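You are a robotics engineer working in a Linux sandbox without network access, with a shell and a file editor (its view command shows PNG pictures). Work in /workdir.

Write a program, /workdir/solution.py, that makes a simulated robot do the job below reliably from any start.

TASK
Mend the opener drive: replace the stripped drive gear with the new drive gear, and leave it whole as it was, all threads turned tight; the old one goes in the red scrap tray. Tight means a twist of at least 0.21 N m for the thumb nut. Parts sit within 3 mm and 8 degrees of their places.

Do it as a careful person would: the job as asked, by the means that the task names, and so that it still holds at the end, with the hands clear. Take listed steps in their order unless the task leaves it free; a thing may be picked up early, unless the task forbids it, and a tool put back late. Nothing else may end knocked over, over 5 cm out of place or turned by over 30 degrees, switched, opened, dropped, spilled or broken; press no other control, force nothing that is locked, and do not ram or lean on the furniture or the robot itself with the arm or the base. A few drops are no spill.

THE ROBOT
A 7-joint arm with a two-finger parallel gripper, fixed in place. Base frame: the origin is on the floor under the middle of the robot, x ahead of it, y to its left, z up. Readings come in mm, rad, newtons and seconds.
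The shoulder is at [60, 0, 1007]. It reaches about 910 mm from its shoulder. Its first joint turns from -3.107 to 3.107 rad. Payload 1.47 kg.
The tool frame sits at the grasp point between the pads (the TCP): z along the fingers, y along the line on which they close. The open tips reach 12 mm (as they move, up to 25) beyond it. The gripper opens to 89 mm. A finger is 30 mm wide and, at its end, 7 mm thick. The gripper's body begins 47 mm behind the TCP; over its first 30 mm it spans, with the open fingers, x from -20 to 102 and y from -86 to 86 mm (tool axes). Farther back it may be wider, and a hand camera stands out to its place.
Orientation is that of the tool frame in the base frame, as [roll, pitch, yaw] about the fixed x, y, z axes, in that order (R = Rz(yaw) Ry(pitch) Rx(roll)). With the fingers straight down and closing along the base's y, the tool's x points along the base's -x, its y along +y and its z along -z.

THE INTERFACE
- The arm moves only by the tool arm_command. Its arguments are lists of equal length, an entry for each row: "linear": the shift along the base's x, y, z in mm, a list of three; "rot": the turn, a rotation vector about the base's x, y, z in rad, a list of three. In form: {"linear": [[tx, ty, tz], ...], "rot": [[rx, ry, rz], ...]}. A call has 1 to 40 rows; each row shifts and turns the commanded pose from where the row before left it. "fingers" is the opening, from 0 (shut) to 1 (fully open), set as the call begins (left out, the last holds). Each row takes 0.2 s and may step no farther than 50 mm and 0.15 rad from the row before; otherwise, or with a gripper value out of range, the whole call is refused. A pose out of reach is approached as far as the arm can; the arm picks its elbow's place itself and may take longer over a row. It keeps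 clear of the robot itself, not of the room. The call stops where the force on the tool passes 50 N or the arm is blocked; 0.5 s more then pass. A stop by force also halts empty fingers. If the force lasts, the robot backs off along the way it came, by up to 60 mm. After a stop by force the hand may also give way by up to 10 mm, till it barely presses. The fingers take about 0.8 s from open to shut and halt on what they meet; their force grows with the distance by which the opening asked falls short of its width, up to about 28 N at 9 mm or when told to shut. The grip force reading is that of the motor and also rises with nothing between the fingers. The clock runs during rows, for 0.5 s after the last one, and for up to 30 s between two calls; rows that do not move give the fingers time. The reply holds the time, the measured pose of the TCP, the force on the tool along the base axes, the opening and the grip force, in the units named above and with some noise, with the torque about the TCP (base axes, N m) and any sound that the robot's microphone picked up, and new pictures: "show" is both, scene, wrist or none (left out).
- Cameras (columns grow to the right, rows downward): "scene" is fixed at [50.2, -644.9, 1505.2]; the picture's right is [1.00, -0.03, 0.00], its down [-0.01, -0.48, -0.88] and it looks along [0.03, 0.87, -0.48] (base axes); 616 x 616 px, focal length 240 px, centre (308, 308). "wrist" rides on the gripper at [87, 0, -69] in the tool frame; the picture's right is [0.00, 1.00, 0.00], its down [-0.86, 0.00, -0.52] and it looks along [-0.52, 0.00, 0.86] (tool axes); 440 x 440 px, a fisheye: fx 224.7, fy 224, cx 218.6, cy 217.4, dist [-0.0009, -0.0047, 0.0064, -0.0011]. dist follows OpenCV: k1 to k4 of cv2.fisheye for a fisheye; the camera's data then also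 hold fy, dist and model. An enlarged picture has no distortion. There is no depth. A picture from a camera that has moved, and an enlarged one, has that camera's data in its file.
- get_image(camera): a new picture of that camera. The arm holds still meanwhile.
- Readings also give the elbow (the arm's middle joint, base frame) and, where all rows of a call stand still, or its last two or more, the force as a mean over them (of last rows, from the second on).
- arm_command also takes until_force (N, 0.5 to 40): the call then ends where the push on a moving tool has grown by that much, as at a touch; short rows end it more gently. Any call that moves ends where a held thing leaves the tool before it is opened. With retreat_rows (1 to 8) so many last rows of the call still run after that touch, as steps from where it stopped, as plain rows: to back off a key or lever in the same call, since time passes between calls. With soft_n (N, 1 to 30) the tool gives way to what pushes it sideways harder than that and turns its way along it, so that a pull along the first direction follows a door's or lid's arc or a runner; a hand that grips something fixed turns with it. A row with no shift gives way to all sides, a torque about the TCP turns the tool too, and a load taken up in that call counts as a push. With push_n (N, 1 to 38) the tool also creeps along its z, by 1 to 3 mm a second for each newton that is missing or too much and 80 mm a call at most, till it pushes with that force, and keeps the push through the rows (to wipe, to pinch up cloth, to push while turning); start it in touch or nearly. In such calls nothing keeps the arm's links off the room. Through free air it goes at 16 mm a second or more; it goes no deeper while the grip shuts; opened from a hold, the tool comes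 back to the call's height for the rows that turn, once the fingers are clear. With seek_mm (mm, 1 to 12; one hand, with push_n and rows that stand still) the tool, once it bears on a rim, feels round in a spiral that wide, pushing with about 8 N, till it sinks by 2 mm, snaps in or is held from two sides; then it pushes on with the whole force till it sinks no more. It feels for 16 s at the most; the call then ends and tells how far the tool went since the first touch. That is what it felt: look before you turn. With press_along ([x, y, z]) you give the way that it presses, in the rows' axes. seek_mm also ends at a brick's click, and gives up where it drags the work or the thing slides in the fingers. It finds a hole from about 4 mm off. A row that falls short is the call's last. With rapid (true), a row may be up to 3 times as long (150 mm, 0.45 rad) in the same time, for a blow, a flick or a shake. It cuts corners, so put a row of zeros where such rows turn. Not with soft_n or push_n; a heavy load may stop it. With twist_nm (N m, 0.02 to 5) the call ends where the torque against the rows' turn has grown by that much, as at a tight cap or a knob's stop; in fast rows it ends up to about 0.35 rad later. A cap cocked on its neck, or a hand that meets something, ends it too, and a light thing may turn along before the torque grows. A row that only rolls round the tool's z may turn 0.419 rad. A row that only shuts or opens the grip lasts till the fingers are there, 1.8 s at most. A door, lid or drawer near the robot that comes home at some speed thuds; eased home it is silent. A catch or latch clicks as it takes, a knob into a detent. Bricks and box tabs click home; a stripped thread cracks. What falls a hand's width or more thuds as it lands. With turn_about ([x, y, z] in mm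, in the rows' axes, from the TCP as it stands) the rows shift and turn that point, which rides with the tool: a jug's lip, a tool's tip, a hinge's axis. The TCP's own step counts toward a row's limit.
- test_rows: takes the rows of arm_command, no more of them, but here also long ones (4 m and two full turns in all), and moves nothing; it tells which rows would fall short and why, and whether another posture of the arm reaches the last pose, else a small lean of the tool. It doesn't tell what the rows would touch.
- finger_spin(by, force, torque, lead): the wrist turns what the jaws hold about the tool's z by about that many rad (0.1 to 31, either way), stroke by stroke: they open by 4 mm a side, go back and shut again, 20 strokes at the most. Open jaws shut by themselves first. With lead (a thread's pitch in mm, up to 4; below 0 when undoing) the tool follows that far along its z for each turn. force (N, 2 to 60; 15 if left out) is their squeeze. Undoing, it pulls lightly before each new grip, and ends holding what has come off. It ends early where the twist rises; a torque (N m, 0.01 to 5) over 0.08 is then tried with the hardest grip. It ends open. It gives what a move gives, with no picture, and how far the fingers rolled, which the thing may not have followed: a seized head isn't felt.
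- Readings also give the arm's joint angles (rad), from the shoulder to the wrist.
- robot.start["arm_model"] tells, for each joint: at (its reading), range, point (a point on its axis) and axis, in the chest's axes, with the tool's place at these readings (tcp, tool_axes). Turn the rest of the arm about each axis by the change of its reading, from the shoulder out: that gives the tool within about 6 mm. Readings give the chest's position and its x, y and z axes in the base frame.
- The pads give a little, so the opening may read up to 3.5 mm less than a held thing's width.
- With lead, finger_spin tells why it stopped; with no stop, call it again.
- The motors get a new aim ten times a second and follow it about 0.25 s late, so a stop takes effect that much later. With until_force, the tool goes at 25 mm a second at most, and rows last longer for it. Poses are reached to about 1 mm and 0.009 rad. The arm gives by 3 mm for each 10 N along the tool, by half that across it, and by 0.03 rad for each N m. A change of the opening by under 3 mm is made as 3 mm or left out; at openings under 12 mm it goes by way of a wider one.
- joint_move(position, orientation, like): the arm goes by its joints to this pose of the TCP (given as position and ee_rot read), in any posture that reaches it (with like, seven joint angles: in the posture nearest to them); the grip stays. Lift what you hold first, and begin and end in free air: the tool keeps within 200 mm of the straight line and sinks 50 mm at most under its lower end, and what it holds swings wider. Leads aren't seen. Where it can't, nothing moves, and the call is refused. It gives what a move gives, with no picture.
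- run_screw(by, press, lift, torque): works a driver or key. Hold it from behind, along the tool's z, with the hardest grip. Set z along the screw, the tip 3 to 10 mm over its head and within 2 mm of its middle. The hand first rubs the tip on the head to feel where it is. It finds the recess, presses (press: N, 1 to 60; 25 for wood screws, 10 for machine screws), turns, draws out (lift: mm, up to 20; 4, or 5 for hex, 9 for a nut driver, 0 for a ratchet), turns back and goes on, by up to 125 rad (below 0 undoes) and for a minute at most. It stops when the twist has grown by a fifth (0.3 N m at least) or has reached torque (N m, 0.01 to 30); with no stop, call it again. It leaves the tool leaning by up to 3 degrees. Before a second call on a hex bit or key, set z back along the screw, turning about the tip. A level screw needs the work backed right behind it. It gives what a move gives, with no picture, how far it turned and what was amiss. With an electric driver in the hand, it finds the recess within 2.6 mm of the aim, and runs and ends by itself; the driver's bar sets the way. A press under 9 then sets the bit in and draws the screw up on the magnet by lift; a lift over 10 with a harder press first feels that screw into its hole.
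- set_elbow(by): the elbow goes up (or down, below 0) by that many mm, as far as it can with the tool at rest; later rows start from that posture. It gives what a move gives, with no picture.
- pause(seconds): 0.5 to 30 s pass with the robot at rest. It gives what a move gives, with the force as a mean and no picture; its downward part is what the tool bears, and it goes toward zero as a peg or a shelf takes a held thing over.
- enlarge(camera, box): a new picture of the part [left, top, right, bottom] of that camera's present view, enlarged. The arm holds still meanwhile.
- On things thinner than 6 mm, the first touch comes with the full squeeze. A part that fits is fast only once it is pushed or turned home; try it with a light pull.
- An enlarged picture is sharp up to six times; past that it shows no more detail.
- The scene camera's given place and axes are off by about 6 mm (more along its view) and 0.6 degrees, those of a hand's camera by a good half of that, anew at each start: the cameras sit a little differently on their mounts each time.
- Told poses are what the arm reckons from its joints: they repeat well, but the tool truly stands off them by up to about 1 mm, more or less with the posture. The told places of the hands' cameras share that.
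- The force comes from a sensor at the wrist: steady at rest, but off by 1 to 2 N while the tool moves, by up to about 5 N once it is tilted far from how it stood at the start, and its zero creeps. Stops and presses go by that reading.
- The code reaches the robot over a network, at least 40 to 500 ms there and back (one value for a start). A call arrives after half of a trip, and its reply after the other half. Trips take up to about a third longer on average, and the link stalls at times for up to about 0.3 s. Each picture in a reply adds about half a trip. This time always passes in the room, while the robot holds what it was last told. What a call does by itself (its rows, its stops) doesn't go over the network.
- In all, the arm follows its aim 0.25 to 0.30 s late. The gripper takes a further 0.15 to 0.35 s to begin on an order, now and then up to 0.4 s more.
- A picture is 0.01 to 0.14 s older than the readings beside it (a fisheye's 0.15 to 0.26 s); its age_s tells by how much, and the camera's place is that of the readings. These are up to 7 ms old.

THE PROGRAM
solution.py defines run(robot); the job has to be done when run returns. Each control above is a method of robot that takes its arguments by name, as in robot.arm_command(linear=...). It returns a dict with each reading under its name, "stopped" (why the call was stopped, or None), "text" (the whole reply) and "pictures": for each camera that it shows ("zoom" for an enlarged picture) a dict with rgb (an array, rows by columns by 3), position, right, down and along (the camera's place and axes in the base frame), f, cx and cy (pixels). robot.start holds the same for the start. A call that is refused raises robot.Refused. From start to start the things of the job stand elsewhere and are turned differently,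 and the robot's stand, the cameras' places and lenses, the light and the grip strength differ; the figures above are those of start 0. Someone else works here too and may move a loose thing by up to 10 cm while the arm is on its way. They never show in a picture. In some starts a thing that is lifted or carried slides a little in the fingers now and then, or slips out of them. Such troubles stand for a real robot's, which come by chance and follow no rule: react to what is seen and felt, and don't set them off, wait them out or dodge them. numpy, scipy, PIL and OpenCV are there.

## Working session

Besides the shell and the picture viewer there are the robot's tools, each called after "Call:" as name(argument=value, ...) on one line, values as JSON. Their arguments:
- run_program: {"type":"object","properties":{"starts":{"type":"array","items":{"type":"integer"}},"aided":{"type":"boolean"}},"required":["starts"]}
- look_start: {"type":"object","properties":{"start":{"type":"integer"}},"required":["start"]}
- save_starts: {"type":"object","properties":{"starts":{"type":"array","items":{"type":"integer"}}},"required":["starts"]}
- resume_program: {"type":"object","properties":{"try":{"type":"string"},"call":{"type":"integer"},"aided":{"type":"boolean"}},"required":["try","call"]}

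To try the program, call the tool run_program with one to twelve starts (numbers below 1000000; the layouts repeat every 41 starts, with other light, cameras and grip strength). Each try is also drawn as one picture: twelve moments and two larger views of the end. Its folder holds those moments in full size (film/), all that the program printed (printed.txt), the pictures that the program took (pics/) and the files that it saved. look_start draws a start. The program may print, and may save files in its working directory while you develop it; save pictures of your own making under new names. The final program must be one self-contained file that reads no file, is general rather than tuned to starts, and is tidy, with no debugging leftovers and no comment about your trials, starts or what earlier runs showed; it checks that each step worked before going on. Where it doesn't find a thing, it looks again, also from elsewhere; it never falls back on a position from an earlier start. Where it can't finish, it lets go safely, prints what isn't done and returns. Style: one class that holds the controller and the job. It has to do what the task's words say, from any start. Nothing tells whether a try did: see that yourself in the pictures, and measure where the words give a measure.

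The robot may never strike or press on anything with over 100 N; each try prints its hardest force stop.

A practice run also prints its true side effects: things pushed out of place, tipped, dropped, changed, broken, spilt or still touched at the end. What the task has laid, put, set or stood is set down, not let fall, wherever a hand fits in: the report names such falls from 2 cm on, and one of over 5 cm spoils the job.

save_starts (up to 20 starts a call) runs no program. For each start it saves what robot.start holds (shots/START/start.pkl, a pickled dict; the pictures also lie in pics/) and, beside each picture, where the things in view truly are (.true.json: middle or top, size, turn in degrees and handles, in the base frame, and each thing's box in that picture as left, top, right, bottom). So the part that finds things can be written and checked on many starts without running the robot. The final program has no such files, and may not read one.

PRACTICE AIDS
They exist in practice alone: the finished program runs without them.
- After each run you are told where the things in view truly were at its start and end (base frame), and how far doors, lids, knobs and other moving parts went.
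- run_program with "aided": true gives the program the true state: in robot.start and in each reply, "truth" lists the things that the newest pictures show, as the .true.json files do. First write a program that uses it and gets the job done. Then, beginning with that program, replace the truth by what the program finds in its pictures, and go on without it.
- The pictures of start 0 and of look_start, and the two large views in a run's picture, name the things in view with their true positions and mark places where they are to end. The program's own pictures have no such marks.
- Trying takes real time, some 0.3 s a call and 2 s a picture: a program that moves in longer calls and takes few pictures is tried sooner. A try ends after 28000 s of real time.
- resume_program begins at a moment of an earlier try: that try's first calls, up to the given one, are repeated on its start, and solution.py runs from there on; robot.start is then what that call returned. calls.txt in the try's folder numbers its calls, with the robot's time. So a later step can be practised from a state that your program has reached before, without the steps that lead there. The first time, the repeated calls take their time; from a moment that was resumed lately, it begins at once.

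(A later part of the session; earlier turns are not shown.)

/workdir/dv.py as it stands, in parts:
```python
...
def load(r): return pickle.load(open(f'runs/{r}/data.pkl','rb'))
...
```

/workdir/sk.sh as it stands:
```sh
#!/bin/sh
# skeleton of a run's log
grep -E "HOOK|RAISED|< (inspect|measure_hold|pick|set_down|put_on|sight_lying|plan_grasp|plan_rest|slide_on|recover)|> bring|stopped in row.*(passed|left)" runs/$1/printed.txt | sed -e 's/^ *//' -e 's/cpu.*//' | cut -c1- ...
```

View /workdir/a.png

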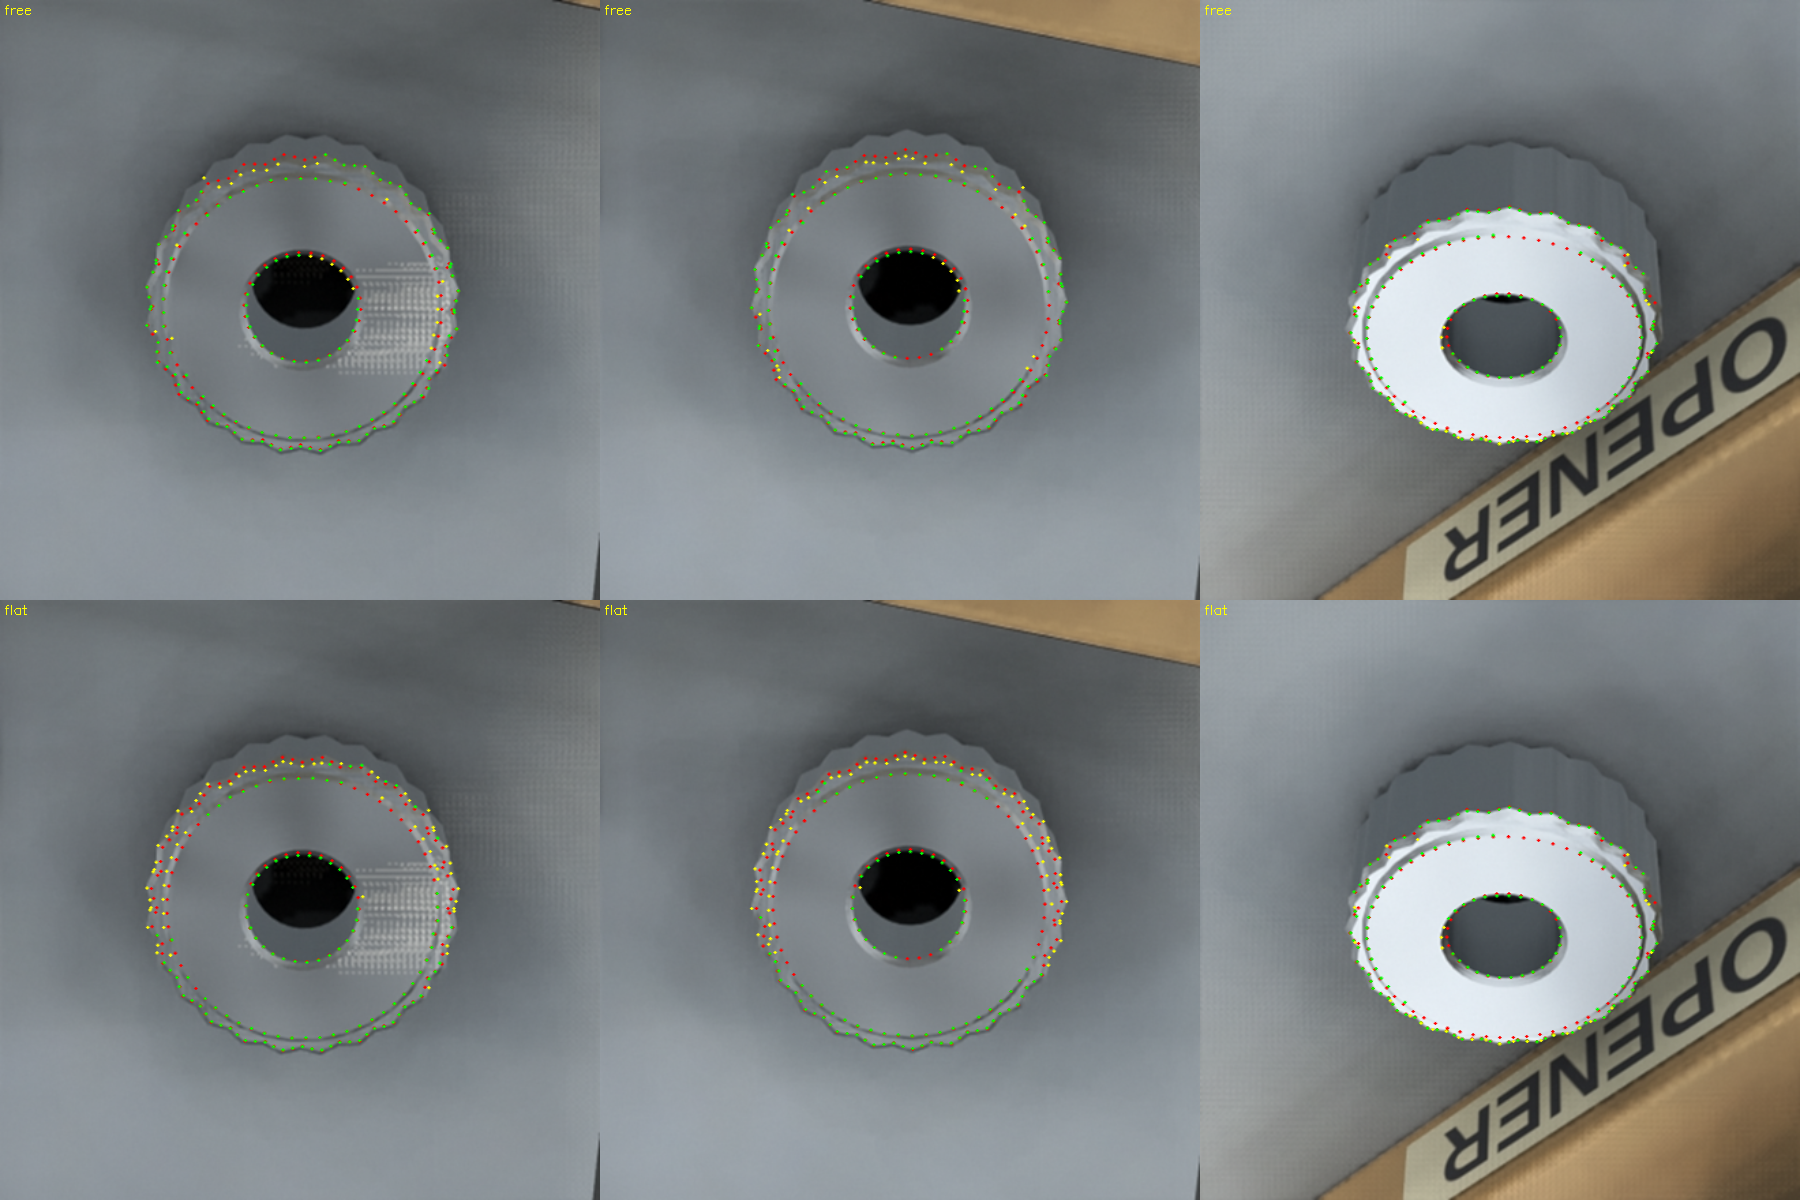

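```bash
cd /workdir && python -c "
import pickle
M=pickle.load(open('shots/0/start.pkl','rb'))['arm_model']; print(M['range'])"; for s in 42 56; do echo == $s; ./sk.sh 025_start$s 170 | awk '/HOOK lay/{f=1} f' | grep -v slide_on; done
```

```text
[[-3.05433, 3.05433], [-2.02458, 2.05949], [-3.05433, 3.05433], [-0.05236, 3.15905], [-3.05433, 3.05433], [-1.65806, 3.10669], [-3.05433, 3.05433]]
== 42
HOOK lay nut
< inspect P([534.22  73.46 739.87] yaw -1.2 tilt 0.0 sc 0.85) ERR [ 1.22 -0.54 -0.13] yaw -0.2 tilt 0.0 vs 0 
. 160 t284 [-21.04  73.73   0.  ] [ 0.26 -0.62 -2.36] () -> [512.4, 155.3, 907.1] F [0.3, -0.2, 0.1] T -0.01 w 0.0 q7 1.766 J [0.175, 0.031, 0.328, 2.262, -0.696, 0.827, 
< set_down RAISED InterruptedError()
HOOK slip
< inspect P([568.71  92.62 739.93] yaw -2.0 tilt 0.0 sc 0.80) ERR [  35.71   18.62 -136.07] yaw -1.0 tilt 0.0 vs 0 
< recover None  
HOOK recover nut
> bring (nut, None)  t295 call 167
< inspect P([568.48  92.98 739.91] yaw -2.0 tilt 0.0 sc 0.85) ERR [  35.48   18.98 -136.09] yaw -1.0 tilt 0.0 vs 0 
< plan_grasp (-0.79, 0.00)  
< inspect P([568.96  92.83 740.13] yaw 58.1 tilt 0.0 sc 0.92) ERR [  35.96   18.83 -135.87] yaw -0.9 tilt 0.0 vs 0 
< pick True  
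< measure_hold True ERR [ 0.85 -0.16  0.34] yaw -0.1 tilt 0.1 vs 180 hold P([ 0.02  0.13 26.16] yaw 76.9 tilt 179.8 sc -1.00) pitch 0.004 
< plan_rest (0.00, 0.00)  
< set_down True  
HOOK done nut
> bring (limit, None)  t333 call 188
< pick True  
< measure_hold True ERR [ 1.44 -0.74 40.05] yaw 0.1 tilt 0.3 vs 0 hold P([-0.54  0.32 28.46] yaw 180.0 tilt 179.6 sc -1.00) pitch 0.007 
< plan_rest (0.01, 0.00)  
< set_down True  
HOOK lay limit
< inspect P([569.27 129.9  739.93] yaw 0.2 tilt 0.0 sc 0.83) ERR [-80.73 119.9  -96.07] yaw 0.2 tilt 0.0 vs 0 
< set_down False  
HOOK recover limit
> bring (limit, None)  t404 call 226
< inspect None TRUE [650.0, 10.0, 844.0] tilt 0 
< inspect P([511.91 153.15 755.66] yaw -45.0 tilt 90.0 sc 0.81) ERR [-132.43  137.49  -88.34] yaw -0.0 tilt 90.0 vs 0 
< sight_lying True  
< plan_grasp (2.36, 0.12)  
< inspect P([523.13 143.13 755.66] yaw 135.0 tilt 90.0 sc 0.80) ERR [-132.53  138.79  -88.34] yaw 0.0 tilt 90.0 vs 0 
< plan_grasp (2.36, 0.12)  
< inspect P([511.24 153.83 755.66] yaw -40.0 tilt 90.0 sc 0.79) ERR [-132.63  138.69  -88.34] yaw 5.0 tilt 90.0 vs 0 
< pick True  
< measure_hold False ERR [-132.38  138.66   47.76] yaw 5.0 tilt 90.0 vs 0 hold P([-19.86   0.    18.64] yaw -90.3 tilt 97.1 sc -1.00) pitch -1.447 
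< plan_rest (-1.10, 0.00)  
< set_down True  
HOOK done limit
> bring (bracket, None)  t469 call 264
< pick True  
< measure_hold True ERR [ 1.1  -0.97 51.55] yaw -0.1 tilt 0.3 vs 0 hold P([-0.99  0.27 26.65] yaw -179.9 tilt 179.7 sc -1.00) pitch -0.005 
< plan_rest (-0.00, 0.00)  
. 272 t485 [ -57.22 -188.7     0.  ] [ 0.   -0.   -1.57] () -> [593.9, -178.7, 903.4] F [0.4, -0.1, 0.0] T -0.02 w 0.0 q7 -0.398  stopped in row 13: the held thing left t
< set_down RAISED InterruptedError()
< inspect P([ 593.95 -183.76  739.78] yaw 0.0 tilt 0.0 sc 0.75) ERR [ -56.05 -193.76  -85.22] yaw -90.0 tilt 0.0 vs 0 
< recover None  
> bring (bush, None)  t494 call 278
< pick True  
< measure_hold True ERR [ 0.99 -0.45 53.77] yaw -0.0 tilt 0.3 vs 0 hold P([-1.08  0.29 30.13] yaw 179.9 tilt 179.7 sc -1.00) pitch -0.005 
< plan_rest (-0.00, 0.00)  
< set_down True  
HOOK lay bush
< inspect P([561.73 122.86 739.94] yaw 44.0 tilt 0.0 sc 0.96) ERR [-88.27 112.86 -82.06] yaw -1.0 tilt 0.0 vs 0 
< set_down False  
HOOK recover bush
> bring (bush, None)  t568 call 315
< inspect P([530.6  133.1  754.01] yaw -45.0 tilt 104.9 sc 0.84) ERR [-124.19  127.88  -76.79] yaw -0.0 tilt 104.9 vs 0 
< sight_lying True  
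< plan_grasp (-0.79, 0.12)  
< inspect P([530.5  132.3  754.01] yaw -45.0 tilt 104.9 sc 0.88) ERR [-124.29  127.08  -76.79] yaw -0.0 tilt 104.9 vs 0 
< pick True  
< measure_hold False ERR [-124.15  126.89   60.03] yaw -3.8 tilt 104.9 vs 0 hold P([-21.74  -0.    17.88] yaw 91.9 tilt 81.9 sc -1.00) pitch -1.712 
< plan_rest (-1.10, 0.00)  
< set_down True  
HOOK done bush
> bring (old, scrap)  t627 call 348
< pick True  
< measure_hold True ERR [ 0.8   0.42 91.01] yaw -0.4 tilt 0.4 vs 0 hold P([ 0.4   0.32 49.49] yaw -179.8 tilt 179.5 sc -1.00) pitch 0.008 
< plan_rest (0.01, 0.00)  
< set_down True  
< inspect P([620.94 249.46 744.44] yaw 89.5 tilt 0.2 sc 1.00) ERR [-29.06 239.4  -41.56] yaw -0.5 tilt 0.2 vs 0 
> bring (new, put_on)  t663 call 369
< inspect P([531.89 -29.62 740.39] yaw 77.5 tilt 0.0 sc 1.01) ERR [ 1.89 -0.62  0.39] yaw -0.5 tilt 0.0 vs 0 
< plan_grasp (-1.57, 0.00)  
< inspect P([531.54 -29.44 740.37] yaw 77.5 tilt 0.0 sc 1.04) ERR [ 1.54 -0.44  0.37] yaw -0.5 tilt 0.0 vs 0 
< pick True  
< measure_hold True ERR [  1.99  -0.52 136.3 ] yaw -0.7 tilt 0.2 vs 0 hold P([-0.06  0.1  48.9 ] yaw 12.4 tilt 179.8 sc -1.00) pitch 0.003 
< measure_hold True ERR [121.77  38.32 136.42] yaw 11.6 tilt 0.3 vs 0 hold P([ 0.56 -0.14 49.08] yaw 12.6 tilt 180.0 sc -1.00) pitch -0.000 
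< put_on True  
> bring (bush, put_on)  t715 call 393
< inspect P([ 562.12 -100.5   739.94] yaw 29.4 tilt 0.0 sc 0.96) ERR [ -87.88 -110.5   -82.06] yaw 6.9 tilt 0.0 vs 0 
< plan_grasp (0.84, 0.00)  
< inspect P([561.81 -99.72 739.95] yaw 4.9 tilt 0.0 sc 0.88) ERR [ -88.19 -109.72  -82.05] yaw 4.9 tilt 0.0 vs 0 
< pick True  
< measure_hold True ERR [ -88.47 -109.27   53.61] yaw -8.1 tilt 0.4 vs 0 hold P([-0.35 -0.29 29.18] yaw -123.9 tilt 179.5 sc -1.00) pitch -0.008 
< measure_hold True ERR [ 1.1  -1.69 53.38] yaw -0.2 tilt 0.5 vs 0 hold P([-1.1  -0.01 29.21] yaw -123.9 tilt 179.3 sc -1.00) pitch -0.010 
< put_on True  
> bring (bracket, put_on)  t767 call 419
< inspect P([ 593.96 -183.68  739.84] yaw 0.0 tilt 0.0 sc 0.79) ERR [ -56.04 -193.68  -85.16] yaw -90.0 tilt 0.0 vs 0 
< plan_grasp (-3.14, 0.00)  
< inspect P([ 593.75 -183.18  740.2 ] yaw 179.9 tilt 0.0 sc 0.79) ERR [ -56.25 -193.18  -84.8 ] yaw 89.9 tilt 0.0 vs 0 
< pick True  
< measure_hold True ERR [ -57.01 -193.44   52.59] yaw 89.4 tilt 0.4 vs 0 hold P([-0.65  0.55 25.71] yaw -179.6 tilt 179.9 sc -1.00) pitch -0.002 
< measure_hold True ERR [ 1.29 -0.85 52.54] yaw -0.0 tilt 0.1 vs 0 hold P([-1.41  0.12 25.86] yaw -179.7 tilt 179.9 sc -1.00) pitch 0.000 
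< put_on True  
> bring (limit, put_on)  t813 call 445
< inspect P([ 626.42 -118.02  739.91] yaw -6.5 tilt 0.0 sc 0.85) ERR [ -23.58 -128.02  -96.09] yaw -6.5 tilt 0.0 vs 0 
< plan_grasp (8.13, 0.00)  
< inspect P([ 626.25 -117.46  739.9 ] yaw 151.1 tilt 0.0 sc 0.90) ERR [ -23.75 -127.46  -96.1 ] yaw -6.4 tilt 0.0 vs 0 
< pick True  
< measure_hold True ERR [ -23.34 -127.71   41.65] yaw -6.4 tilt 0.4 vs 0 hold P([ 0.8   0.24 27.54] yaw 134.9 tilt 179.2 sc -1.00) pitch 0.013 
< measure_hold True ERR [ 0.81 -1.43 38.91] yaw -0.6 tilt 0.3 vs 0 hold P([ 0.06  0.34 27.9 ] yaw 135.1 tilt 179.3 sc -1.00) pitch 0.012 
< put_on True  
> bring (nut, put_on)  t861 call 471
< inspect P([534.25  74.09 739.85] yaw -2.0 tilt 0.0 sc 0.82) ERR [ 0.25 -0.91 -0.15] yaw 0.0 tilt 0.0 vs 180 
< plan_grasp (-1.57, 0.00)  
< inspect P([534.74  74.1  739.9 ] yaw 13.3 tilt 0.0 sc 0.92) ERR [ 0.74 -0.9  -0.1 ] yaw 0.3 tilt 0.0 vs 180 
< pick True  
< measure_hold True ERR [ 1.09 -0.38  0.72] yaw 0.2 tilt 0.2 vs 180 hold P([-0.36  0.32 25.89] yaw 76.5 tilt 179.7 sc -1.00) pitch 0.006 
< measure_hold True ERR [ 0.84 -0.24  0.29] yaw -0.4 tilt 0.1 vs 180 hold P([-0.31  0.47 26.01] yaw 76.6 tilt 179.6 sc -1.00) pitch 0.006 
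< plan_rest (0.01, 3.14)  
< set_down False  
< put_on False  
< inspect P([534.23  72.89 739.86] yaw -1.8 tilt 0.0 sc 0.83) ERR [ 1.23 -0.11 -0.14] yaw 0.2 tilt 0.0 vs 180 
< plan_grasp (-0.98, 0.35)  
< inspect P([534.48  72.49 751.96] yaw 13.0 tilt 180.0 sc 0.90) ERR [ 1.48 -0.51 -0.04] yaw -0.0 tilt 180.0 vs 180 
< pick True  
< measure_hold True ERR [ 0.52 -0.17  0.6 ] yaw -0.0 tilt 178.7 vs 180 hold P([ 3.55  0.16 16.6 ] yaw 109.5 tilt 21.4 sc -1.00) pitch -2.768 
< plan_rest (-1.10, 1.57)  
< set_down False  
< plan_grasp (-1.97, 0.12)  
< inspect None TRUE [534.0, 106.0, 755.0] tilt 90 
< pick False  
< inspect None TRUE [534.0, 106.0, 755.0] tilt 90 
< inspect P([537.62 112.47 754.68] yaw -115.0 tilt 90.0 sc 0.90) ERR [ 1.09  1.03 -0.32] yaw -3.0 tilt 90.0 vs 90 
< sight_lying True  
< plan_grasp (-2.01, 0.12)  
< inspect P([538.43 112.55 754.68] yaw -125.0 tilt 90.0 sc 0.68) ERR [ 0.99  1.63 -0.32] yaw 2.0 tilt 90.0 vs 90 
< plan_grasp (-2.18, 0.12)  
< inspect P([532.59 101.64 754.68] yaw 60.0 tilt 90.0 sc 0.62) ERR [ 1.59  0.83 -0.32] yaw 7.0 tilt 90.0 vs 90 
< pick True  
< measure_hold False ERR [ 0.29  0.54 -0.22] yaw 7.1 tilt 90.0 vs 90 hold P([-19.22  -0.    18.6 ] yaw 88.0 tilt 97.0 sc -1.00) pitch -1.449 
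< plan_rest (-1.10, 0.00)  
< set_down True  
< inspect P([526.45  86.55 739.86] yaw 6.0 tilt 0.0 sc 0.83) ERR [ 0.45 -0.45 -0.14] yaw 0.0 tilt 0.0 vs 0 
< plan_grasp (-1.57, 0.00)  
< inspect P([526.53  86.27 739.92] yaw -9.0 tilt 0.0 sc 0.92) ERR [ 0.53 -0.73 -0.08] yaw -0.0 tilt 0.0 vs 0 
< pick True  
< measure_hold True ERR [ 0.95 -0.82  0.16] yaw 0.0 tilt 0.1 vs 0 hold P([ 0.07  0.55 26.14] yaw 98.9 tilt 179.6 sc -1.00) pitch 0.005 
< measure_hold True ERR [ 0.77 -1.01  0.27] yaw 0.4 tilt 0.4 vs 0 hold P([-0.24  0.01 26.03] yaw 99.1 tilt 179.7 sc -1.00) pitch 0.003 
< put_on True  
== 56
HOOK lay nut
< inspect P([525.76  86.59 739.18] yaw -0.5 tilt 0.0 sc 0.87) ERR [-0.24 -0.41 -0.82] yaw 0.5 tilt 0.0 vs 0 
< set_down False  
HOOK recover nut
> bring (nut, None)  t299 call 176
< inspect None TRUE [577.0, -222.0, 755.0] tilt 90 
< inspect P([ 575.69 -227.99  754.05] yaw 70.0 tilt 90.0 sc 0.92) ERR [ 0.74 -0.35 -0.95] yaw 2.0 tilt 90.0 vs 90 
< sight_lying True  
< plan_grasp (-1.92, 0.12)  
< inspect P([ 573.94 -227.65  754.05] yaw 60.0 tilt 90.0 sc 0.81) ERR [-0.06 -0.45 -0.95] yaw 7.0 tilt 90.0 vs 90 
< pick True  
< measure_hold False ERR [-0.4  -0.24 -0.15] yaw 7.0 tilt 90.0 vs 90 hold P([-19.75   0.    18.04] yaw 90.1 tilt 96.9 sc -1.00) pitch -1.451 
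< plan_rest (-1.10, 0.00)  
< set_down True  
HOOK done nut
> bring (limit, None)  t351 call 208
< pick True  
< measure_hold True ERR [-0.99 -0.28 -0.67] yaw 0.4 tilt 0.2 vs 0 hold P([-0.45  0.12 27.57] yaw 179.7 tilt 179.6 sc -1.00) pitch 0.004 
< plan_rest (0.00, 0.00)  
< inspect None TRUE [644.0, -165.0, 746.0] tilt 180 
< plan_rest (0.00, 0.00)  
< set_down True  
HOOK lay limit
< inspect P([512.33  86.03 739.31] yaw 0.3 tilt 0.0 sc 0.84) ERR [-0.67  0.03 -0.69] yaw 0.3 tilt 0.0 vs 0 
< set_down False  
HOOK recover limit
> bring (limit, None)  t437 call 252
< inspect None TRUE [575.0, -224.0, 756.0] tilt 90 
< inspect P([ 571.65 -230.97  755.03] yaw 65.0 tilt 90.0 sc 0.87) ERR [ 0.03  0.28 -0.97] yaw -2.0 tilt 90.0 vs 90 
< sight_lying True  
< plan_grasp (-2.01, 0.12)  
< inspect P([ 571.55 -230.37  755.03] yaw 65.0 tilt 90.0 sc 0.79) ERR [-0.07  0.88 -0.97] yaw -2.0 tilt 90.0 vs 90 
< pick True  
< measure_hold True ERR [0.98 4.75 3.87] yaw -1.2 tilt 94.6 vs 90 hold P([-16.87  -0.41  13.31] yaw 90.6 tilt 92.3 sc -1.00) pitch -1.531 
< plan_rest (-1.10, 0.00)  
< set_down True  
HOOK done limit
> bring (bracket, None)  t491 call 287
< pick True  
< measure_hold True ERR [-0.84  0.06 50.92] yaw 0.2 tilt 0.3 vs 0 hold P([-0.67 -0.11 26.69] yaw -180.0 tilt 179.7 sc -1.00) pitch -0.005 
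< plan_rest (-0.01, 0.00)  
< set_down True  
> bring (bush, None)  t524 call 306
< pick True  
< measure_hold True ERR [-0.43 -0.24 52.84] yaw 0.1 tilt 0.1 vs 0 hold P([-0.4  -0.13 29.36] yaw -179.9 tilt 179.9 sc -1.00) pitch -0.000 
< plan_rest (-0.00, 0.00)  
< set_down True  
HOOK lay bush
< inspect P([505.21 -81.86 739.32] yaw 31.9 tilt 0.0 sc 0.97) ERR [-144.79  -41.86  -82.68] yaw 9.4 tilt 0.0 vs 0 
< set_down False  
HOOK recover bush
> bring (bush, None)  t593 call 342
< inspect P([ 521.83 -252.08  753.34] yaw 22.1 tilt 180.0 sc 0.80) ERR [-128.17 -212.08  -82.66] yaw -0.4 tilt 180.0 vs 0 
< plan_grasp (3.73, 0.35)  
< inspect P([ 521.4  -251.54  753.34] yaw 21.3 tilt 180.0 sc 0.78) ERR [-128.6  -211.54  -82.66] yaw -1.2 tilt 180.0 vs 0 
< pick True  
< measure_hold True ERR [-131.24 -213.99   52.51] yaw -0.2 tilt 177.2 vs 0 hold P([ 2.28  0.03 18.52] yaw 35.2 tilt 17.1 sc -1.00) pitch -2.843 
< plan_rest (-1.01, 1.83)  
< set_down False  
< plan_grasp (-1.96, 0.12)  
< inspect None TRUE [650.0, -40.0, 829.0] tilt 0 
< pick False  
< inspect P([ 543.9  -200.76  753.34] yaw 24.4 tilt 180.0 sc 0.81) ERR [-106.1  -160.76  -82.66] yaw 1.9 tilt 180.0 vs 0 
< plan_grasp (-1.37, 0.35)  
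< inspect P([ 543.69 -200.57  753.34] yaw -1.0 tilt 180.0 sc 0.80) ERR [-106.31 -160.57  -82.66] yaw -1.0 tilt 180.0 vs 0 
< pick True  
< measure_hold True ERR [-104.81 -163.93   51.87] yaw -1.5 tilt 177.6 vs 0 hold P([ 2.88  0.23 17.82] yaw 102.5 tilt 17.5 sc -1.00) pitch -2.836 
< plan_rest (-1.01, 1.83)  
< set_down False  
< plan_grasp (-1.97, 0.12)  
< inspect P([ 527.09 -224.87  753.38] yaw -120.0 tilt 104.9 sc 0.89) ERR [-119.52 -179.01  -77.41] yaw -7.5 tilt 104.9 vs 0 
< pick True  
< measure_hold True ERR [-120.   -178.3    58.58] yaw -10.8 tilt 107.1 vs 0 hold P([-21.62  -0.57  16.06] yaw 92.2 tilt 79.8 sc -1.00) pitch -1.749 
< plan_rest (-1.10, 0.00)  
< set_down True  
HOOK done bush
> bring (old, scrap)  t746 call 428
< pick True  
< measure_hold True ERR [-0.23  0.95 89.14] yaw -0.2 tilt 0.1 vs 0 hold P([ 0.55  0.48 48.86] yaw -179.4 tilt 179.8 sc -1.00) pitch 0.001 
< plan_rest (0.00, 0.00)  
< set_down True  
< inspect P([624.28 165.48 744.1 ] yaw 89.7 tilt 0.2 sc 1.05) ERR [-25.74 205.41 -41.9 ] yaw -0.3 tilt 0.2 vs 0 
> bring (new, put_on)  t780 call 447
< inspect P([ 538.85 -144.91  739.45] yaw 7.7 tilt 0.0 sc 1.04) ERR [-0.15  0.09 -0.55] yaw -0.3 tilt 0.0 vs 0 
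< plan_grasp (-1.57, 0.00)  
< inspect P([ 538.82 -145.08  739.79] yaw 7.7 tilt 0.0 sc 1.04) ERR [-0.18 -0.08 -0.21] yaw -0.3 tilt 0.0 vs 0 
< pick True  
< measure_hold True ERR [  0.56   0.51 135.53] yaw -0.2 tilt 0.2 vs 0 hold P([ 0.99  0.05 48.37] yaw 82.5 tilt 179.8 sc -1.00) pitch 0.004 
< measure_hold True ERR [110.7  106.55 135.36] yaw 82.5 tilt 0.3 vs 0 hold P([ 1.07 -0.44 48.33] yaw 82.5 tilt 179.9 sc -1.00) pitch 0.000 
< put_on True  
> bring (bush, put_on)  t829 call 471
< inspect P([ 540.68 -220.96  739.32] yaw 30.2 tilt 0.0 sc 0.95) ERR [-109.32 -180.96  -82.68] yaw 7.7 tilt 0.0 vs 0 
< plan_grasp (0.59, 0.00)  
< inspect P([ 540.69 -220.49  739.32] yaw -0.3 tilt 0.0 sc 0.92) ERR [-109.31 -180.49  -82.68] yaw -0.3 tilt 0.0 vs 0 
< pick True  
< measure_hold True ERR [-108.58 -180.21   53.18] yaw 11.1 tilt 0.1 vs 0 hold P([-0.32 -0.05 29.02] yaw -134.9 tilt 179.8 sc -1.00) pitch -0.001 
< measure_hold True ERR [-0.43  2.1  53.6 ] yaw -0.2 tilt 0.1 vs 0 hold P([ 0.61  0.22 29.1 ] yaw -134.9 tilt 179.7 sc -1.00) pitch 0.001 
< put_on True  
> bring (bracket, put_on)  t886 call 497
< inspect P([533.08  22.9  739.38] yaw 90.2 tilt 0.0 sc 0.83) ERR [-116.92   62.9   -85.62] yaw 0.2 tilt 0.0 vs 0 
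< plan_grasp (-1.57, 0.00)  
< inspect P([533.02  23.07 739.78] yaw -89.7 tilt 0.0 sc 0.91) ERR [-116.98   63.07  -85.22] yaw 0.3 tilt 0.0 vs 0 
< pick True  
< measure_hold True ERR [-116.99   62.9    52.69] yaw 0.1 tilt 0.3 vs 0 hold P([-0.42  0.19 25.31] yaw 179.9 tilt 179.7 sc -1.00) pitch -0.004 
< measure_hold True ERR [-0.6   0.56 52.02] yaw 0.0 tilt 0.2 vs 0 hold P([-0.01 -0.02 25.58] yaw 180.0 tilt 179.7 sc -1.00) pitch -0.005 
< put_on True  
> bring (limit, put_on)  t927 call 521
< inspect P([ 597.16 -202.14  739.31] yaw 11.1 tilt 0.0 sc 0.87) ERR [-0.84  0.86 -5.69] yaw -1.9 tilt 0.0 vs 160 
< plan_grasp (0.59, 0.00)  
< inspect P([ 597.37 -201.96  739.33] yaw -33.9 tilt 0.0 sc 0.87) ERR [-0.63  1.04 -5.67] yaw -1.9 tilt 0.0 vs 160 
< pick True  
< measure_hold True ERR [ 0.69  1.16 -0.89] yaw -0.1 tilt 0.3 vs 180 hold P([-0.7   0.04 26.88] yaw -112.1 tilt 179.7 sc -1.00) pitch 0.004 
< measure_hold True ERR [-0.19 -0.05 -1.35] yaw 0.0 tilt 0.3 vs 180 hold P([-0.29  0.05 27.65] yaw -112.2 tilt 179.6 sc -1.00) pitch 0.003 
< put_on True  
> bring (nut, put_on)  t979 call 546
< inspect P([ 644.   -165.3   739.17] yaw -5.3 tilt 0.0 sc 0.91) ERR [-0.   -0.3  -0.83] yaw 0.7 tilt 0.0 vs 180 
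< plan_grasp (0.98, 0.00)  
< inspect P([ 643.98 -164.67  739.37] yaw -20.7 tilt 0.0 sc 0.86) ERR [-0.02  0.33 -0.63] yaw 0.3 tilt 0.0 vs 180 
< pick True  
< measure_hold True ERR [ 0.27  0.83 -0.74] yaw 0.5 tilt 0.4 vs 180 hold P([ 0.03 -0.14 26.14] yaw -103.1 tilt 179.6 sc -1.00) pitch 0.004 
< measure_hold True ERR [-0.55 -0.07 -0.78] yaw 0.7 tilt 0.6 vs 179 hold P([ 0.37  0.08 26.58] yaw -103.2 tilt 179.7 sc -1.00) pitch -0.001 
< plan_rest (-0.00, 3.14)  
< set_down False  
< put_on False  
< inspect P([532.99  23.56 739.22] yaw -2.1 tilt 0.0 sc 0.89) ERR [-1.01 -0.44 -0.78] yaw -0.1 tilt 0.0 vs 180 
< plan_grasp (-0.98, 0.35)  
< inspect P([533.3   23.53 751.34] yaw -167.1 tilt 180.0 sc 0.89) ERR [-0.7  -0.47 -0.66] yaw -0.1 tilt 180.0 vs 180 
< pick True  
< measure_hold True ERR [-0.34  0.11  0.64] yaw -3.7 tilt 178.5 vs 180 hold P([ 3.29  0.27 15.47] yaw -66.9 tilt 21.6 sc -1.00) pitch -2.765 
< plan_rest (-1.10, 1.57)  
< set_down False  
< plan_grasp (-1.96, 0.12)  
< inspect None TRUE [536.0, 56.0, 755.0] tilt 90 
< pick False  
< inspect None TRUE [536.0, 56.0, 755.0] tilt 90 
< inspect P([533.74  50.   754.05] yaw 70.0 tilt 90.0 sc 0.88) ERR [-0.21 -0.36 -0.95] yaw 2.0 tilt 90.0 vs 90 
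< sight_lying True  
< plan_grasp (-1.92, 0.12)  
< inspect P([532.69  50.34 754.05] yaw 60.0 tilt 90.0 sc 0.74) ERR [-0.31 -0.46 -0.95] yaw 7.0 tilt 90.0 vs 90 
< pick True  
< measure_hold False ERR [-0.02  0.6  -0.45] yaw -5.0 tilt 90.0 vs 90 hold P([-19.46   0.    19.06] yaw -93.7 tilt 97.0 sc -1.00) pitch -1.449 
< plan_rest (-1.10, 0.00)  
< set_down True  
< inspect P([525.41  36.92 739.21] yaw -5.4 tilt 0.0 sc 0.89) ERR [-0.59 -0.08 -0.79] yaw 0.6 tilt 0.0 vs 0 
< plan_grasp (-1.57, 0.00)  
< inspect P([525.04  36.55 739.43] yaw -170.3 tilt 0.0 sc 0.95) ERR [-0.96 -0.45 -0.57] yaw 0.7 tilt 0.0 vs 0 
< pick True  
< measure_hold True ERR [-0.74 -0.2  -0.59] yaw 0.7 tilt 0.0 vs 0 hold P([-0.25 -0.01 25.99] yaw -99.6 tilt 179.9 sc -1.00) pitch 0.002 
< measure_hold True ERR [ 0.05 -0.52  0.11] yaw 0.3 tilt 0.2 vs 0 hold P([-0.37 -0.26 25.49] yaw -99.5 tilt 179.9 sc -1.00) pitch 0.002 
< screw_on RAISED InterruptedError()
< put_on RAISED InterruptedError()
< inspect P([735.61 -27.04 739.37] yaw 3.1 tilt 0.0 sc 0.78) ERR [-0.39 -0.04 -0.63] yaw 0.1 tilt 0.0 vs 0 
< recover None  
< plan_grasp (3.14, 0.00)  
< inspect P([734.63 -27.08 739.37] yaw -87.1 tilt 0.0 sc 1.00) ERR [-1.37 -0.08 -0.63] yaw -0.1 tilt 0.0 vs 0 
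< pick False  
< inspect P([735.28 -27.28 739.32] yaw 3.1 tilt 0.0 sc 0.88) ERR [-0.72 -0.28 -0.68] yaw 0.1 tilt 0.0 vs 0 
< plan_grasp (3.14, 0.00)  
< inspect P([734.73 -27.06 739.34] yaw -87.2 tilt 0.0 sc 1.01) ERR [-1.27 -0.06 -0.66] yaw -0.2 tilt 0.0 vs 0 
< pick False  
< inspect P([735.33 -27.25 739.3 ] yaw 3.1 tilt 0.0 sc 0.91) ERR [-0.67 -0.25 -0.7 ] yaw 0.1 tilt 0.0 vs 0 
< plan_grasp (3.14, 0.00)  
< inspect P([734.83 -27.06 739.38] yaw -87.1 tilt 0.0 sc 0.99) ERR [-1.17 -0.06 -0.62] yaw -0.1 tilt 0.0 vs 0 
< pick False  
< inspect P([735.33 -27.52 739.3 ] yaw 3.2 tilt 0.0 sc 0.91) ERR [-0.67 -0.52 -0.7 ] yaw 0.2 tilt 0.0 vs 0 
< plan_grasp (3.14, 0.00)  
< inspect P([734.5  -26.99 739.4 ] yaw -86.8 tilt 0.0 sc 0.99) ERR [-1.5   0.01 -0.6 ] yaw 0.2 tilt 0.0 vs 0 
< pick True  
< measure_hold True ERR [-0.53  0.65 -0.83] yaw 0.4 tilt 0.7 vs 1 hold P([ 0.89 -0.34 26.63] yaw 86.9 tilt 179.7 sc -1.00) pitch -0.005 
< measure_hold True ERR [-0.16 -0.72 -0.18] yaw -0.1 tilt 0.2 vs 0 hold P([ 0.75 -0.08 26.58] yaw 86.8 tilt 179.8 sc -1.00) pitch -0.003 
< put_on True  
```

```bash
cd /workdir && for s in 57 59 60; do echo == $s; ./sk.sh 025_start$s 150 | awk '/HOOK lay/{f=1} /HOOK done/{f=0} f||/RAISED|put_on/' | grep -v slide_on | sed -e 's/sc -1.00//' -e 's/  */ /g'; done
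```

```text
== 57
< unscrew RAISED InterruptedError()
< pick RAISED InterruptedError()
HOOK lay nut
< inspect P([254.81 358.6 739.71] yaw 1.5 tilt 0.0 sc 0.89) ERR [ 0.81 -0.4 -0.29] yaw 0.5 tilt 0.0 vs 0 
< set_down False 
HOOK invert nut
< inspect None TRUE [518.0, 270.0, 755.0] tilt 90 
< inspect P([516.45 262.94 754.57] yaw 85.0 tilt 90.0 sc 0.88) ERR [-1.03 -1.08 -0.43] yaw -5.0 tilt 90.0 vs 90 
< sight_lying True 
< plan_grasp (4.63, 0.24) 
< inspect P([518.09 275.5 754.57] yaw -95.0 tilt 90.0 sc 0.88) ERR [-0.43 -0.48 -0.43] yaw -5.0 tilt 90.0 vs 90 
< pick True 
< set_down False 
HOOK recover nut
< inspect None TRUE [307.0, 295.0, 755.0] tilt 90 
< inspect P([302.74 298.89 754.57] yaw -40.0 tilt 90.0 sc 0.86) ERR [ 0.34 0.03 -0.43] yaw -0.0 tilt 90.0 vs 90 
< sight_lying True 
HOOK lay bush
< inspect P([269.79 303.25 739.84] yaw 32.9 tilt 0.0 sc 0.99) ERR [ 0.79 -0.75 -0.16] yaw 10.4 tilt 0.0 vs 0 
< inspect None TRUE [307.0, 295.0, 755.0] tilt 90 
< set_down False 
HOOK invert bush
< inspect P([532.23 242.87 753.86] yaw 13.3 tilt 180.0 sc 0.72) ERR [ 0.23 -0.13 -0.14] yaw 7.8 tilt 180.0 vs 180 
HOOK recover bush
> bring (bush, None) t433 call 306
< inspect P([531.86 242.81 753.86] yaw 1.1 tilt 180.0 sc 0.68) ERR [-0.14 -0.19 -0.14] yaw -4.4 tilt 180.0 vs 180 
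< plan_grasp (5.11, 0.35) 
< inspect P([531.34 243.42 754.23] yaw 6.9 tilt 178.0 sc 0.91) ERR [-0.56 0.2 0.24] yaw 1.4 tilt 178.0 vs 180 
< pick True 
< measure_hold True ERR [ 1.93 -3.49 -1.46] yaw -5.5 tilt 177.7 vs 180 hold P([ 2.25 0.28 18.2 ] yaw 111.5 tilt 17.9 ) pitch -2.830 
< plan_rest (-1.00, 1.83) 
< inspect None TRUE [307.0, 295.0, 755.0] tilt 90 
< plan_rest (-1.00, 1.83) 
< set_down False 
< plan_grasp (1.96, 0.12) 
< inspect P([513.07 269.1 753.9 ] yaw -100.0 tilt 104.9 sc 0.67) ERR [-1.76 -0.24 0.11] yaw 3.5 tilt 104.9 vs 108 
< plan_grasp (-1.75, 0.12) 
< inspect P([518.56 268.61 753.9 ] yaw -70.0 tilt 104.9 sc 0.89) ERR [ 0.24 -1.04 0.11] yaw 11.0 tilt 104.9 vs 108 
< plan_grasp (1.92, 0.12) 
< inspect P([513.57 268.9 753.9 ] yaw -100.0 tilt 104.9 sc 0.68) ERR [-1.26 -0.44 0.11] yaw 3.5 tilt 104.9 vs 108 
< pick False 
< inspect P([518.28 268.54 753.9 ] yaw -70.0 tilt 104.9 sc 0.94) ERR [-0.03 -1.1 0.11] yaw 11.0 tilt 104.9 vs 108 
< sight_lying True 
< plan_grasp (1.92, 0.12) 
< inspect P([513.99 268.84 753.9 ] yaw -100.0 tilt 104.9 sc 0.68) ERR [-0.83 -0.5 0.11] yaw 3.5 tilt 104.9 vs 108 
< plan_grasp (-1.75, 0.12) 
< inspect P([518.78 268.34 753.9 ] yaw -70.0 tilt 104.9 sc 0.88) ERR [ 0.47 -1.3 0.11] yaw 11.0 tilt 104.9 vs 108 
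< plan_grasp (1.92, 0.12) 
< inspect P([513.79 268.64 753.9 ] yaw -100.0 tilt 104.9 sc 0.67) ERR [-1.03 -0.7 0.11] yaw 3.5 tilt 104.9 vs 108 
< pick False 
< inspect P([518.51 268.98 753.9 ] yaw -70.0 tilt 104.9 sc 0.94) ERR [ 0.19 -0.66 0.11] yaw 11.0 tilt 104.9 vs 108 
< sight_lying True 
< plan_grasp (1.92, 0.12) 
< inspect P([513.52 268.57 753.9 ] yaw -100.0 tilt 104.9 sc 0.68) ERR [-1.31 -0.76 0.11] yaw 3.5 tilt 104.9 vs 108 
< plan_grasp (-1.75, 0.12) 
< inspect P([518.31 268.08 753.9 ] yaw -70.0 tilt 104.9 sc 0.90) ERR [-0.01 -1.56 0.11] yaw 11.0 tilt 104.9 vs 108 
< plan_grasp (1.92, 0.12) 
< inspect P([512.74 269.2 753.9 ] yaw -105.0 tilt 104.9 sc 0.70) ERR [-1.51 -0.26 0.11] yaw -1.5 tilt 104.9 vs 108 
< pick False 
< inspect P([518.16 268.84 753.9 ] yaw -70.0 tilt 104.9 sc 0.94) ERR [-0.16 -0.8 0.11] yaw 11.0 tilt 104.9 vs 108 
< sight_lying True 
< plan_grasp (1.92, 0.12) 
< inspect P([520.32 270.26 753.9 ] yaw -55.0 tilt 104.9 sc 0.66) ERR [ 0.44 -0.2 0.11] yaw 3.5 tilt 104.9 vs 108 
< pick True 
< measure_hold True ERR [-0.82 1.94 -2.1 ] yaw -0.3 tilt 111.1 vs 107 hold P([20.38 -0. 16.68] yaw -38.1 tilt 62.1 ) pitch 2.058 
< plan_rest (0.23, -1.83) 
< inspect None TRUE [307.0, 295.0, 755.0] tilt 90 
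< plan_rest (0.23, -1.83) 
< inspect None TRUE [307.0, 295.0, 755.0] tilt 90 
< plan_rest (0.23, -1.83) 
< set_down False 
< plan_grasp (2.35, 0.12) 
< inspect P([198.84 393.39 753.9 ] yaw 135.0 tilt 104.9 sc 0.91) ERR [-0.37 0.6 0.11] yaw 4.0 tilt 104.9 vs 108 
< pick True 
< measure_hold False ERR [-0.89 0.08 0.61] yaw -9.2 tilt 104.9 vs 107 hold P([-20.98 -0. 16.95] yaw 110.8 tilt 82.1 ) pitch -1.709 
< plan_rest (-1.10, 0.00) 
< inspect None TRUE [307.0, 295.0, 755.0] tilt 90 
< plan_rest (-1.10, 0.00) 
< inspect None TRUE [307.0, 295.0, 755.0] tilt 90 
< plan_rest (-1.10, 0.00) 
< set_down True 
> bring (new, put_on) t725 call 489
< put_on True 
> bring (bush, put_on) t774 call 514
< put_on True 
> bring (bracket, put_on) t820 call 539
< put_on True 
> bring (limit, put_on) t857 call 565
< put_on True 
> bring (nut, put_on) t896 call 594
< put_on True 
== 59
HOOK lay nut
< inspect P([482.84 123.68 740.58] yaw 1.5 tilt 0.0 sc 0.84) ERR [-0.16 -0.32 0.58] yaw -0.5 tilt 0.0 vs 0 
< set_down False 
HOOK invert nut
< inspect None TRUE [472.0, 208.0, 755.0] tilt 90 
< inspect P([477.57 206.72 755.37] yaw 145.0 tilt 90.0 sc 0.78) ERR [0.65 2.17 0.37] yaw -5.0 tilt 90.0 vs 90 
< sight_lying True 
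< plan_grasp (2.53, 0.12) 
< inspect None TRUE [472.0, 208.0, 755.0] tilt 90 
< pick False 
HOOK recover nut
< inspect None TRUE [472.0, 208.0, 755.0] tilt 90 
< inspect P([465.94 211.66 755.37] yaw -40.0 tilt 90.0 sc 0.81) ERR [-1.46 -0.19 0.37] yaw 5.0 tilt 90.0 vs 90 
< sight_lying True 
HOOK lay bush
< inspect P([510.81 172.21 740.64] yaw 25.6 tilt 0.0 sc 0.94) ERR [-0.19 0.21 0.64] yaw 3.1 tilt 0.0 vs 0 
< inspect None TRUE [472.0, 208.0, 755.0] tilt 90 
< set_down False 
HOOK invert bush
< inspect None TRUE [492.0, -133.0, 752.0] tilt 107 
< inspect P([ 494.46 -126.31 754.7 ] yaw 70.0 tilt 104.9 sc 0.67) ERR [0.15 0.33 0.91] yaw 8.5 tilt 104.9 vs 107 
< sight_lying True 
< plan_grasp (1.22, 0.12) 
< inspect P([ 494.21 -126.64 754.7 ] yaw 65.0 tilt 104.9 sc 0.86) ERR [-0.65 0.23 0.91] yaw 3.5 tilt 104.9 vs 107 
< inspect None TRUE [472.0, 208.0, 755.0] tilt 90 
< set_down False 
HOOK recover bush
> bring (bush, None) t462 call 299
< inspect P([ 503.36 -122. 754.66] yaw 25.9 tilt 180.0 sc 0.72) ERR [ 0.36 -0. 0.66] yaw 2.4 tilt 180.0 vs 180 
< plan_grasp (3.34, 0.35) 
< inspect P([ 503.18 -121.77 754.66] yaw 19.6 tilt 180.0 sc 0.78) ERR [0.18 0.23 0.66] yaw -3.9 tilt 180.0 vs 180 
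< pick True 
< measure_hold True ERR [-2.4 -0.33 0.07] yaw -1.0 tilt 178.0 vs 180 hold P([ 4.09 -0.03 18.55] yaw 12.1 tilt 18.0 ) pitch -2.828 
< plan_rest (-1.00, 1.83) 
< inspect None TRUE [472.0, 208.0, 755.0] tilt 90 
< plan_rest (-1.00, 1.83) 
< set_down False 
< plan_grasp (0.79, 0.12) 
< inspect P([ 500.52 -120.54 754.7 ] yaw -115.0 tilt 104.9 sc 0.54) ERR [ 0.38 -0.41 0.91] yaw -3.0 tilt 104.9 vs 108 
< pick False 
< inspect P([ 500.94 -119.99 754.7 ] yaw -140.0 tilt 104.9 sc 0.91) ERR [ 1.12 -0.64 0.91] yaw 3.0 tilt 104.9 vs 107 
< sight_lying True 
< plan_grasp (-2.44, 0.12) 
< inspect P([ 500.14 -120.09 754.7 ] yaw -140.0 tilt 104.9 sc 0.86) ERR [ 0.32 -0.74 0.91] yaw 3.0 tilt 104.9 vs 107 
< pick False 
< inspect P([ 500.55 -119.54 754.7 ] yaw -140.0 tilt 104.9 sc 0.92) ERR [ 0.74 -0.19 0.91] yaw 3.0 tilt 104.9 vs 107 
< sight_lying True 
< plan_grasp (-2.44, 0.12) 
< inspect P([ 499.39 -119.17 754.7 ] yaw -145.0 tilt 104.9 sc 0.85) ERR [-0.06 -0.29 0.91] yaw -2.0 tilt 104.9 vs 107 
< pick False 
< inspect P([ 500.51 -119.32 754.7 ] yaw -140.0 tilt 104.9 sc 0.91) ERR [0.69 0.03 0.91] yaw 3.0 tilt 104.9 vs 107 
< sight_lying True 
< plan_grasp (-2.44, 0.12) 
< inspect P([ 499.35 -118.95 754.7 ] yaw -145.0 tilt 104.9 sc 0.85) ERR [-0.11 -0.07 0.91] yaw -2.0 tilt 104.9 vs 107 
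< pick False 
< inspect P([ 500.47 -119.8 754.7 ] yaw -140.0 tilt 104.9 sc 0.92) ERR [ 0.65 -0.45 0.91] yaw 3.0 tilt 104.9 vs 107 
< sight_lying True 
< plan_grasp (-2.44, 0.12) 
< inspect P([ 500.77 -121.04 754.7 ] yaw -135.0 tilt 104.9 sc 0.86) ERR [ 0.55 -1.25 0.91] yaw 8.0 tilt 104.9 vs 107 
< pick False 
< inspect P([ 500.48 -119.79 754.7 ] yaw -140.0 tilt 104.9 sc 0.92) ERR [ 0.67 -0.44 0.91] yaw 3.0 tilt 104.9 vs 107 
< sight_lying True 
< plan_grasp (-2.44, 0.12) 
< inspect P([ 500.78 -121.02 754.7 ] yaw -135.0 tilt 104.9 sc 0.86) ERR [ 0.57 -1.24 0.91] yaw 8.0 tilt 104.9 vs 107 
< pick False 
< inspect P([ 500.5 -119.77 754.7 ] yaw -140.0 tilt 104.9 sc 0.92) ERR [ 0.68 -0.42 0.91] yaw 3.0 tilt 104.9 vs 107 
< sight_lying True 
< plan_grasp (-2.44, 0.12) 
< inspect P([ 500.8 -121.01 754.7 ] yaw -135.0 tilt 104.9 sc 0.86) ERR [ 0.58 -1.22 0.91] yaw 8.0 tilt 104.9 vs 107 
< pick False 
< inspect P([ 500.52 -119.76 754.7 ] yaw -140.0 tilt 104.9 sc 0.92) ERR [ 0.7 -0.41 0.91] yaw 3.0 tilt 104.9 vs 107 
< sight_lying True 
< plan_grasp (-2.44, 0.12) 
< inspect P([ 500.81 -120.99 754.7 ] yaw -135.0 tilt 104.9 sc 0.86) ERR [ 0.6 -1.21 0.91] yaw 8.0 tilt 104.9 vs 107 
< pick False 
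< inspect P([ 500.53 -119.74 754.7 ] yaw -140.0 tilt 104.9 sc 0.92) ERR [ 0.71 -0.39 0.91] yaw 3.0 tilt 104.9 vs 107 
< sight_lying True 
< plan_grasp (-2.44, 0.12) 
< inspect P([ 499.73 -119.84 754.7 ] yaw -140.0 tilt 104.9 sc 0.85) ERR [-0.09 -0.49 0.91] yaw 3.0 tilt 104.9 vs 107 
< pick False 
< inspect P([ 500.15 -119.99 754.7 ] yaw -140.0 tilt 104.9 sc 0.91) ERR [ 0.33 -0.64 0.91] yaw 3.0 tilt 104.9 vs 107 
< sight_lying True 
< plan_grasp (-2.44, 0.12) 
< inspect P([ 500.05 -120.09 754.7 ] yaw -140.0 tilt 104.9 sc 0.86) ERR [ 0.23 -0.74 0.91] yaw 3.0 tilt 104.9 vs 107 
< pick False 
< inspect P([ 500.46 -120.24 754.7 ] yaw -140.0 tilt 104.9 sc 0.91) ERR [ 0.65 -0.89 0.91] yaw 3.0 tilt 104.9 vs 107 
< sight_lying True 
< plan_grasp (-2.44, 0.12) 
< inspect P([ 499.31 -119.17 754.7 ] yaw -145.0 tilt 104.9 sc 0.86) ERR [-0.15 -0.29 0.91] yaw -2.0 tilt 104.9 vs 107 
< pick True 
< measure_hold False ERR [ 0.38 -0.49 1.11] yaw -3.0 tilt 104.9 vs 107 hold P([-20.4 0. 17.91] yaw 39.6 tilt 82.1 ) pitch -1.708 
< plan_rest (-1.10, 0.00) 
< inspect None TRUE [472.0, 208.0, 755.0] tilt 90 
< plan_rest (-1.10, 0.00) 
< set_down True 
> bring (new, put_on) t751 call 504
< put_on True 
> bring (bush, put_on) t800 call 532
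< put_on True 
> bring (bracket, put_on) t841 call 559
< put_on True 
> bring (limit, put_on) t877 call 583
< put_on True 
> bring (nut, put_on) t912 call 608
< put_on False 
< put_on True 
== 60
HOOK lay nut
< inspect P([324.99 498.05 740.01] yaw 5.8 tilt 0.0 sc 0.89) ERR [-0.01 0.05 0.01] yaw -0.2 tilt 0.0 vs 0 
< set_down False 
HOOK invert nut
< inspect None TRUE [383.0, 437.0, 754.0] tilt 90 
< inspect P([379.36 441.84 754.86] yaw -50.0 tilt 90.0 sc 0.88) ERR [0.22 0.24 0.86] yaw -6.0 tilt 90.0 vs 90 
< sight_lying True 
< plan_grasp (2.27, 0.12) 
< inspect P([388.06 431.5 754.86] yaw 135.0 tilt 90.0 sc 0.80) ERR [ 0.82 -1.26 0.86] yaw -1.0 tilt 90.0 vs 90 
< pick True 
< set_down False 
HOOK recover nut
< inspect None TRUE [376.0, 438.0, 755.0] tilt 90 
< inspect P([379.94 434.1 754.86] yaw 135.0 tilt 90.0 sc 0.86) ERR [-0.3 0.34 -0.14] yaw -1.0 tilt 90.0 vs 90 
< sight_lying True 
HOOK lay bush
< inspect P([533.67 370.79 740.13] yaw 29.9 tilt 0.0 sc 0.96) ERR [ 0.67 -0.21 0.13] yaw 7.4 tilt 0.0 vs 0 
< inspect None TRUE [376.0, 438.0, 755.0] tilt 90 
< set_down False 
HOOK invert bush
< inspect None TRUE [528.0, 369.0, 752.0] tilt 107 
< inspect P([525.69 375.3 754.19] yaw 110.0 tilt 104.9 sc 0.70) ERR [ 0. -0.06 0.4 ] yaw -8.5 tilt 104.9 vs 107 
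< sight_lying True 
< plan_grasp (1.92, 0.12) 
< inspect P([525.59 375.9 754.19] yaw 110.0 tilt 104.9 sc 0.87) ERR [-0.1 0.54 0.4 ] yaw -8.5 tilt 104.9 vs 107 
< inspect None TRUE [376.0, 438.0, 755.0] tilt 90 
< set_down False 
HOOK recover bush
> bring (bush, None) t506 call 319
< inspect P([528.63 375.41 754.15] yaw 22.9 tilt 180.0 sc 0.76) ERR [ 0.63 -0.59 -0.85] yaw -0.1 tilt 180.0 vs 176 
< plan_grasp (3.93, 0.35) 
< inspect P([528.62 375.87 754.57] yaw 5.8 tilt 177.8 sc 0.90) ERR [ 0.42 -0.32 -0.43] yaw 5.3 tilt 177.8 vs 176 
< pick True 
< measure_hold True ERR [-2.33 -2.12 -0.71] yaw -1.7 tilt 177.2 vs 180 hold P([ 2.73 0.17 19.36] yaw 46.9 tilt 17.4 ) pitch -2.839 
< plan_rest (-1.01, 1.83) 
< inspect None TRUE [376.0, 438.0, 755.0] tilt 90 
< plan_rest (-1.01, 1.83) 
< set_down False 
< plan_grasp (1.98, 0.12) 
< inspect P([531.26 372.95 754.19] yaw -75.0 tilt 104.9 sc 0.63) ERR [-0.49 -0.52 0.4 ] yaw 4.5 tilt 104.9 vs 108 
< pick True 
< measure_hold True ERR [-0.64 0.4 1.02] yaw 5.1 tilt 108.5 vs 107 hold P([23.2 0.83 14.51] yaw -114.5 tilt 64.7 ) pitch 2.013 
< plan_rest (0.18, -1.83) 
< set_down False 
< plan_grasp (2.36, 0.12) 
< inspect P([517.63 375.12 754.19] yaw 135.0 tilt 104.9 sc 0.87) ERR [-0.59 0.34 0.4 ] yaw 9.0 tilt 104.9 vs 108 
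< pick True 
< measure_hold False ERR [0.47 0.4 1. ] yaw 0.9 tilt 104.9 vs 107 hold P([-21.51 -0. 16.5 ] yaw 81.5 tilt 82.0 ) pitch -1.710 
< plan_rest (-1.10, 0.00) 
< inspect None TRUE [376.0, 438.0, 755.0] tilt 90 
< plan_rest (-1.10, 0.00) 
< set_down True 
> bring (new, put_on) t685 call 420
< put_on True 
> bring (bush, put_on) t734 call 445
< put_on True 
> bring (bracket, put_on) t773 call 470
< put_on True 
> bring (limit, put_on) t812 call 495
< put_on True 
> bring (nut, put_on) t849 call 520
< put_on True 
```

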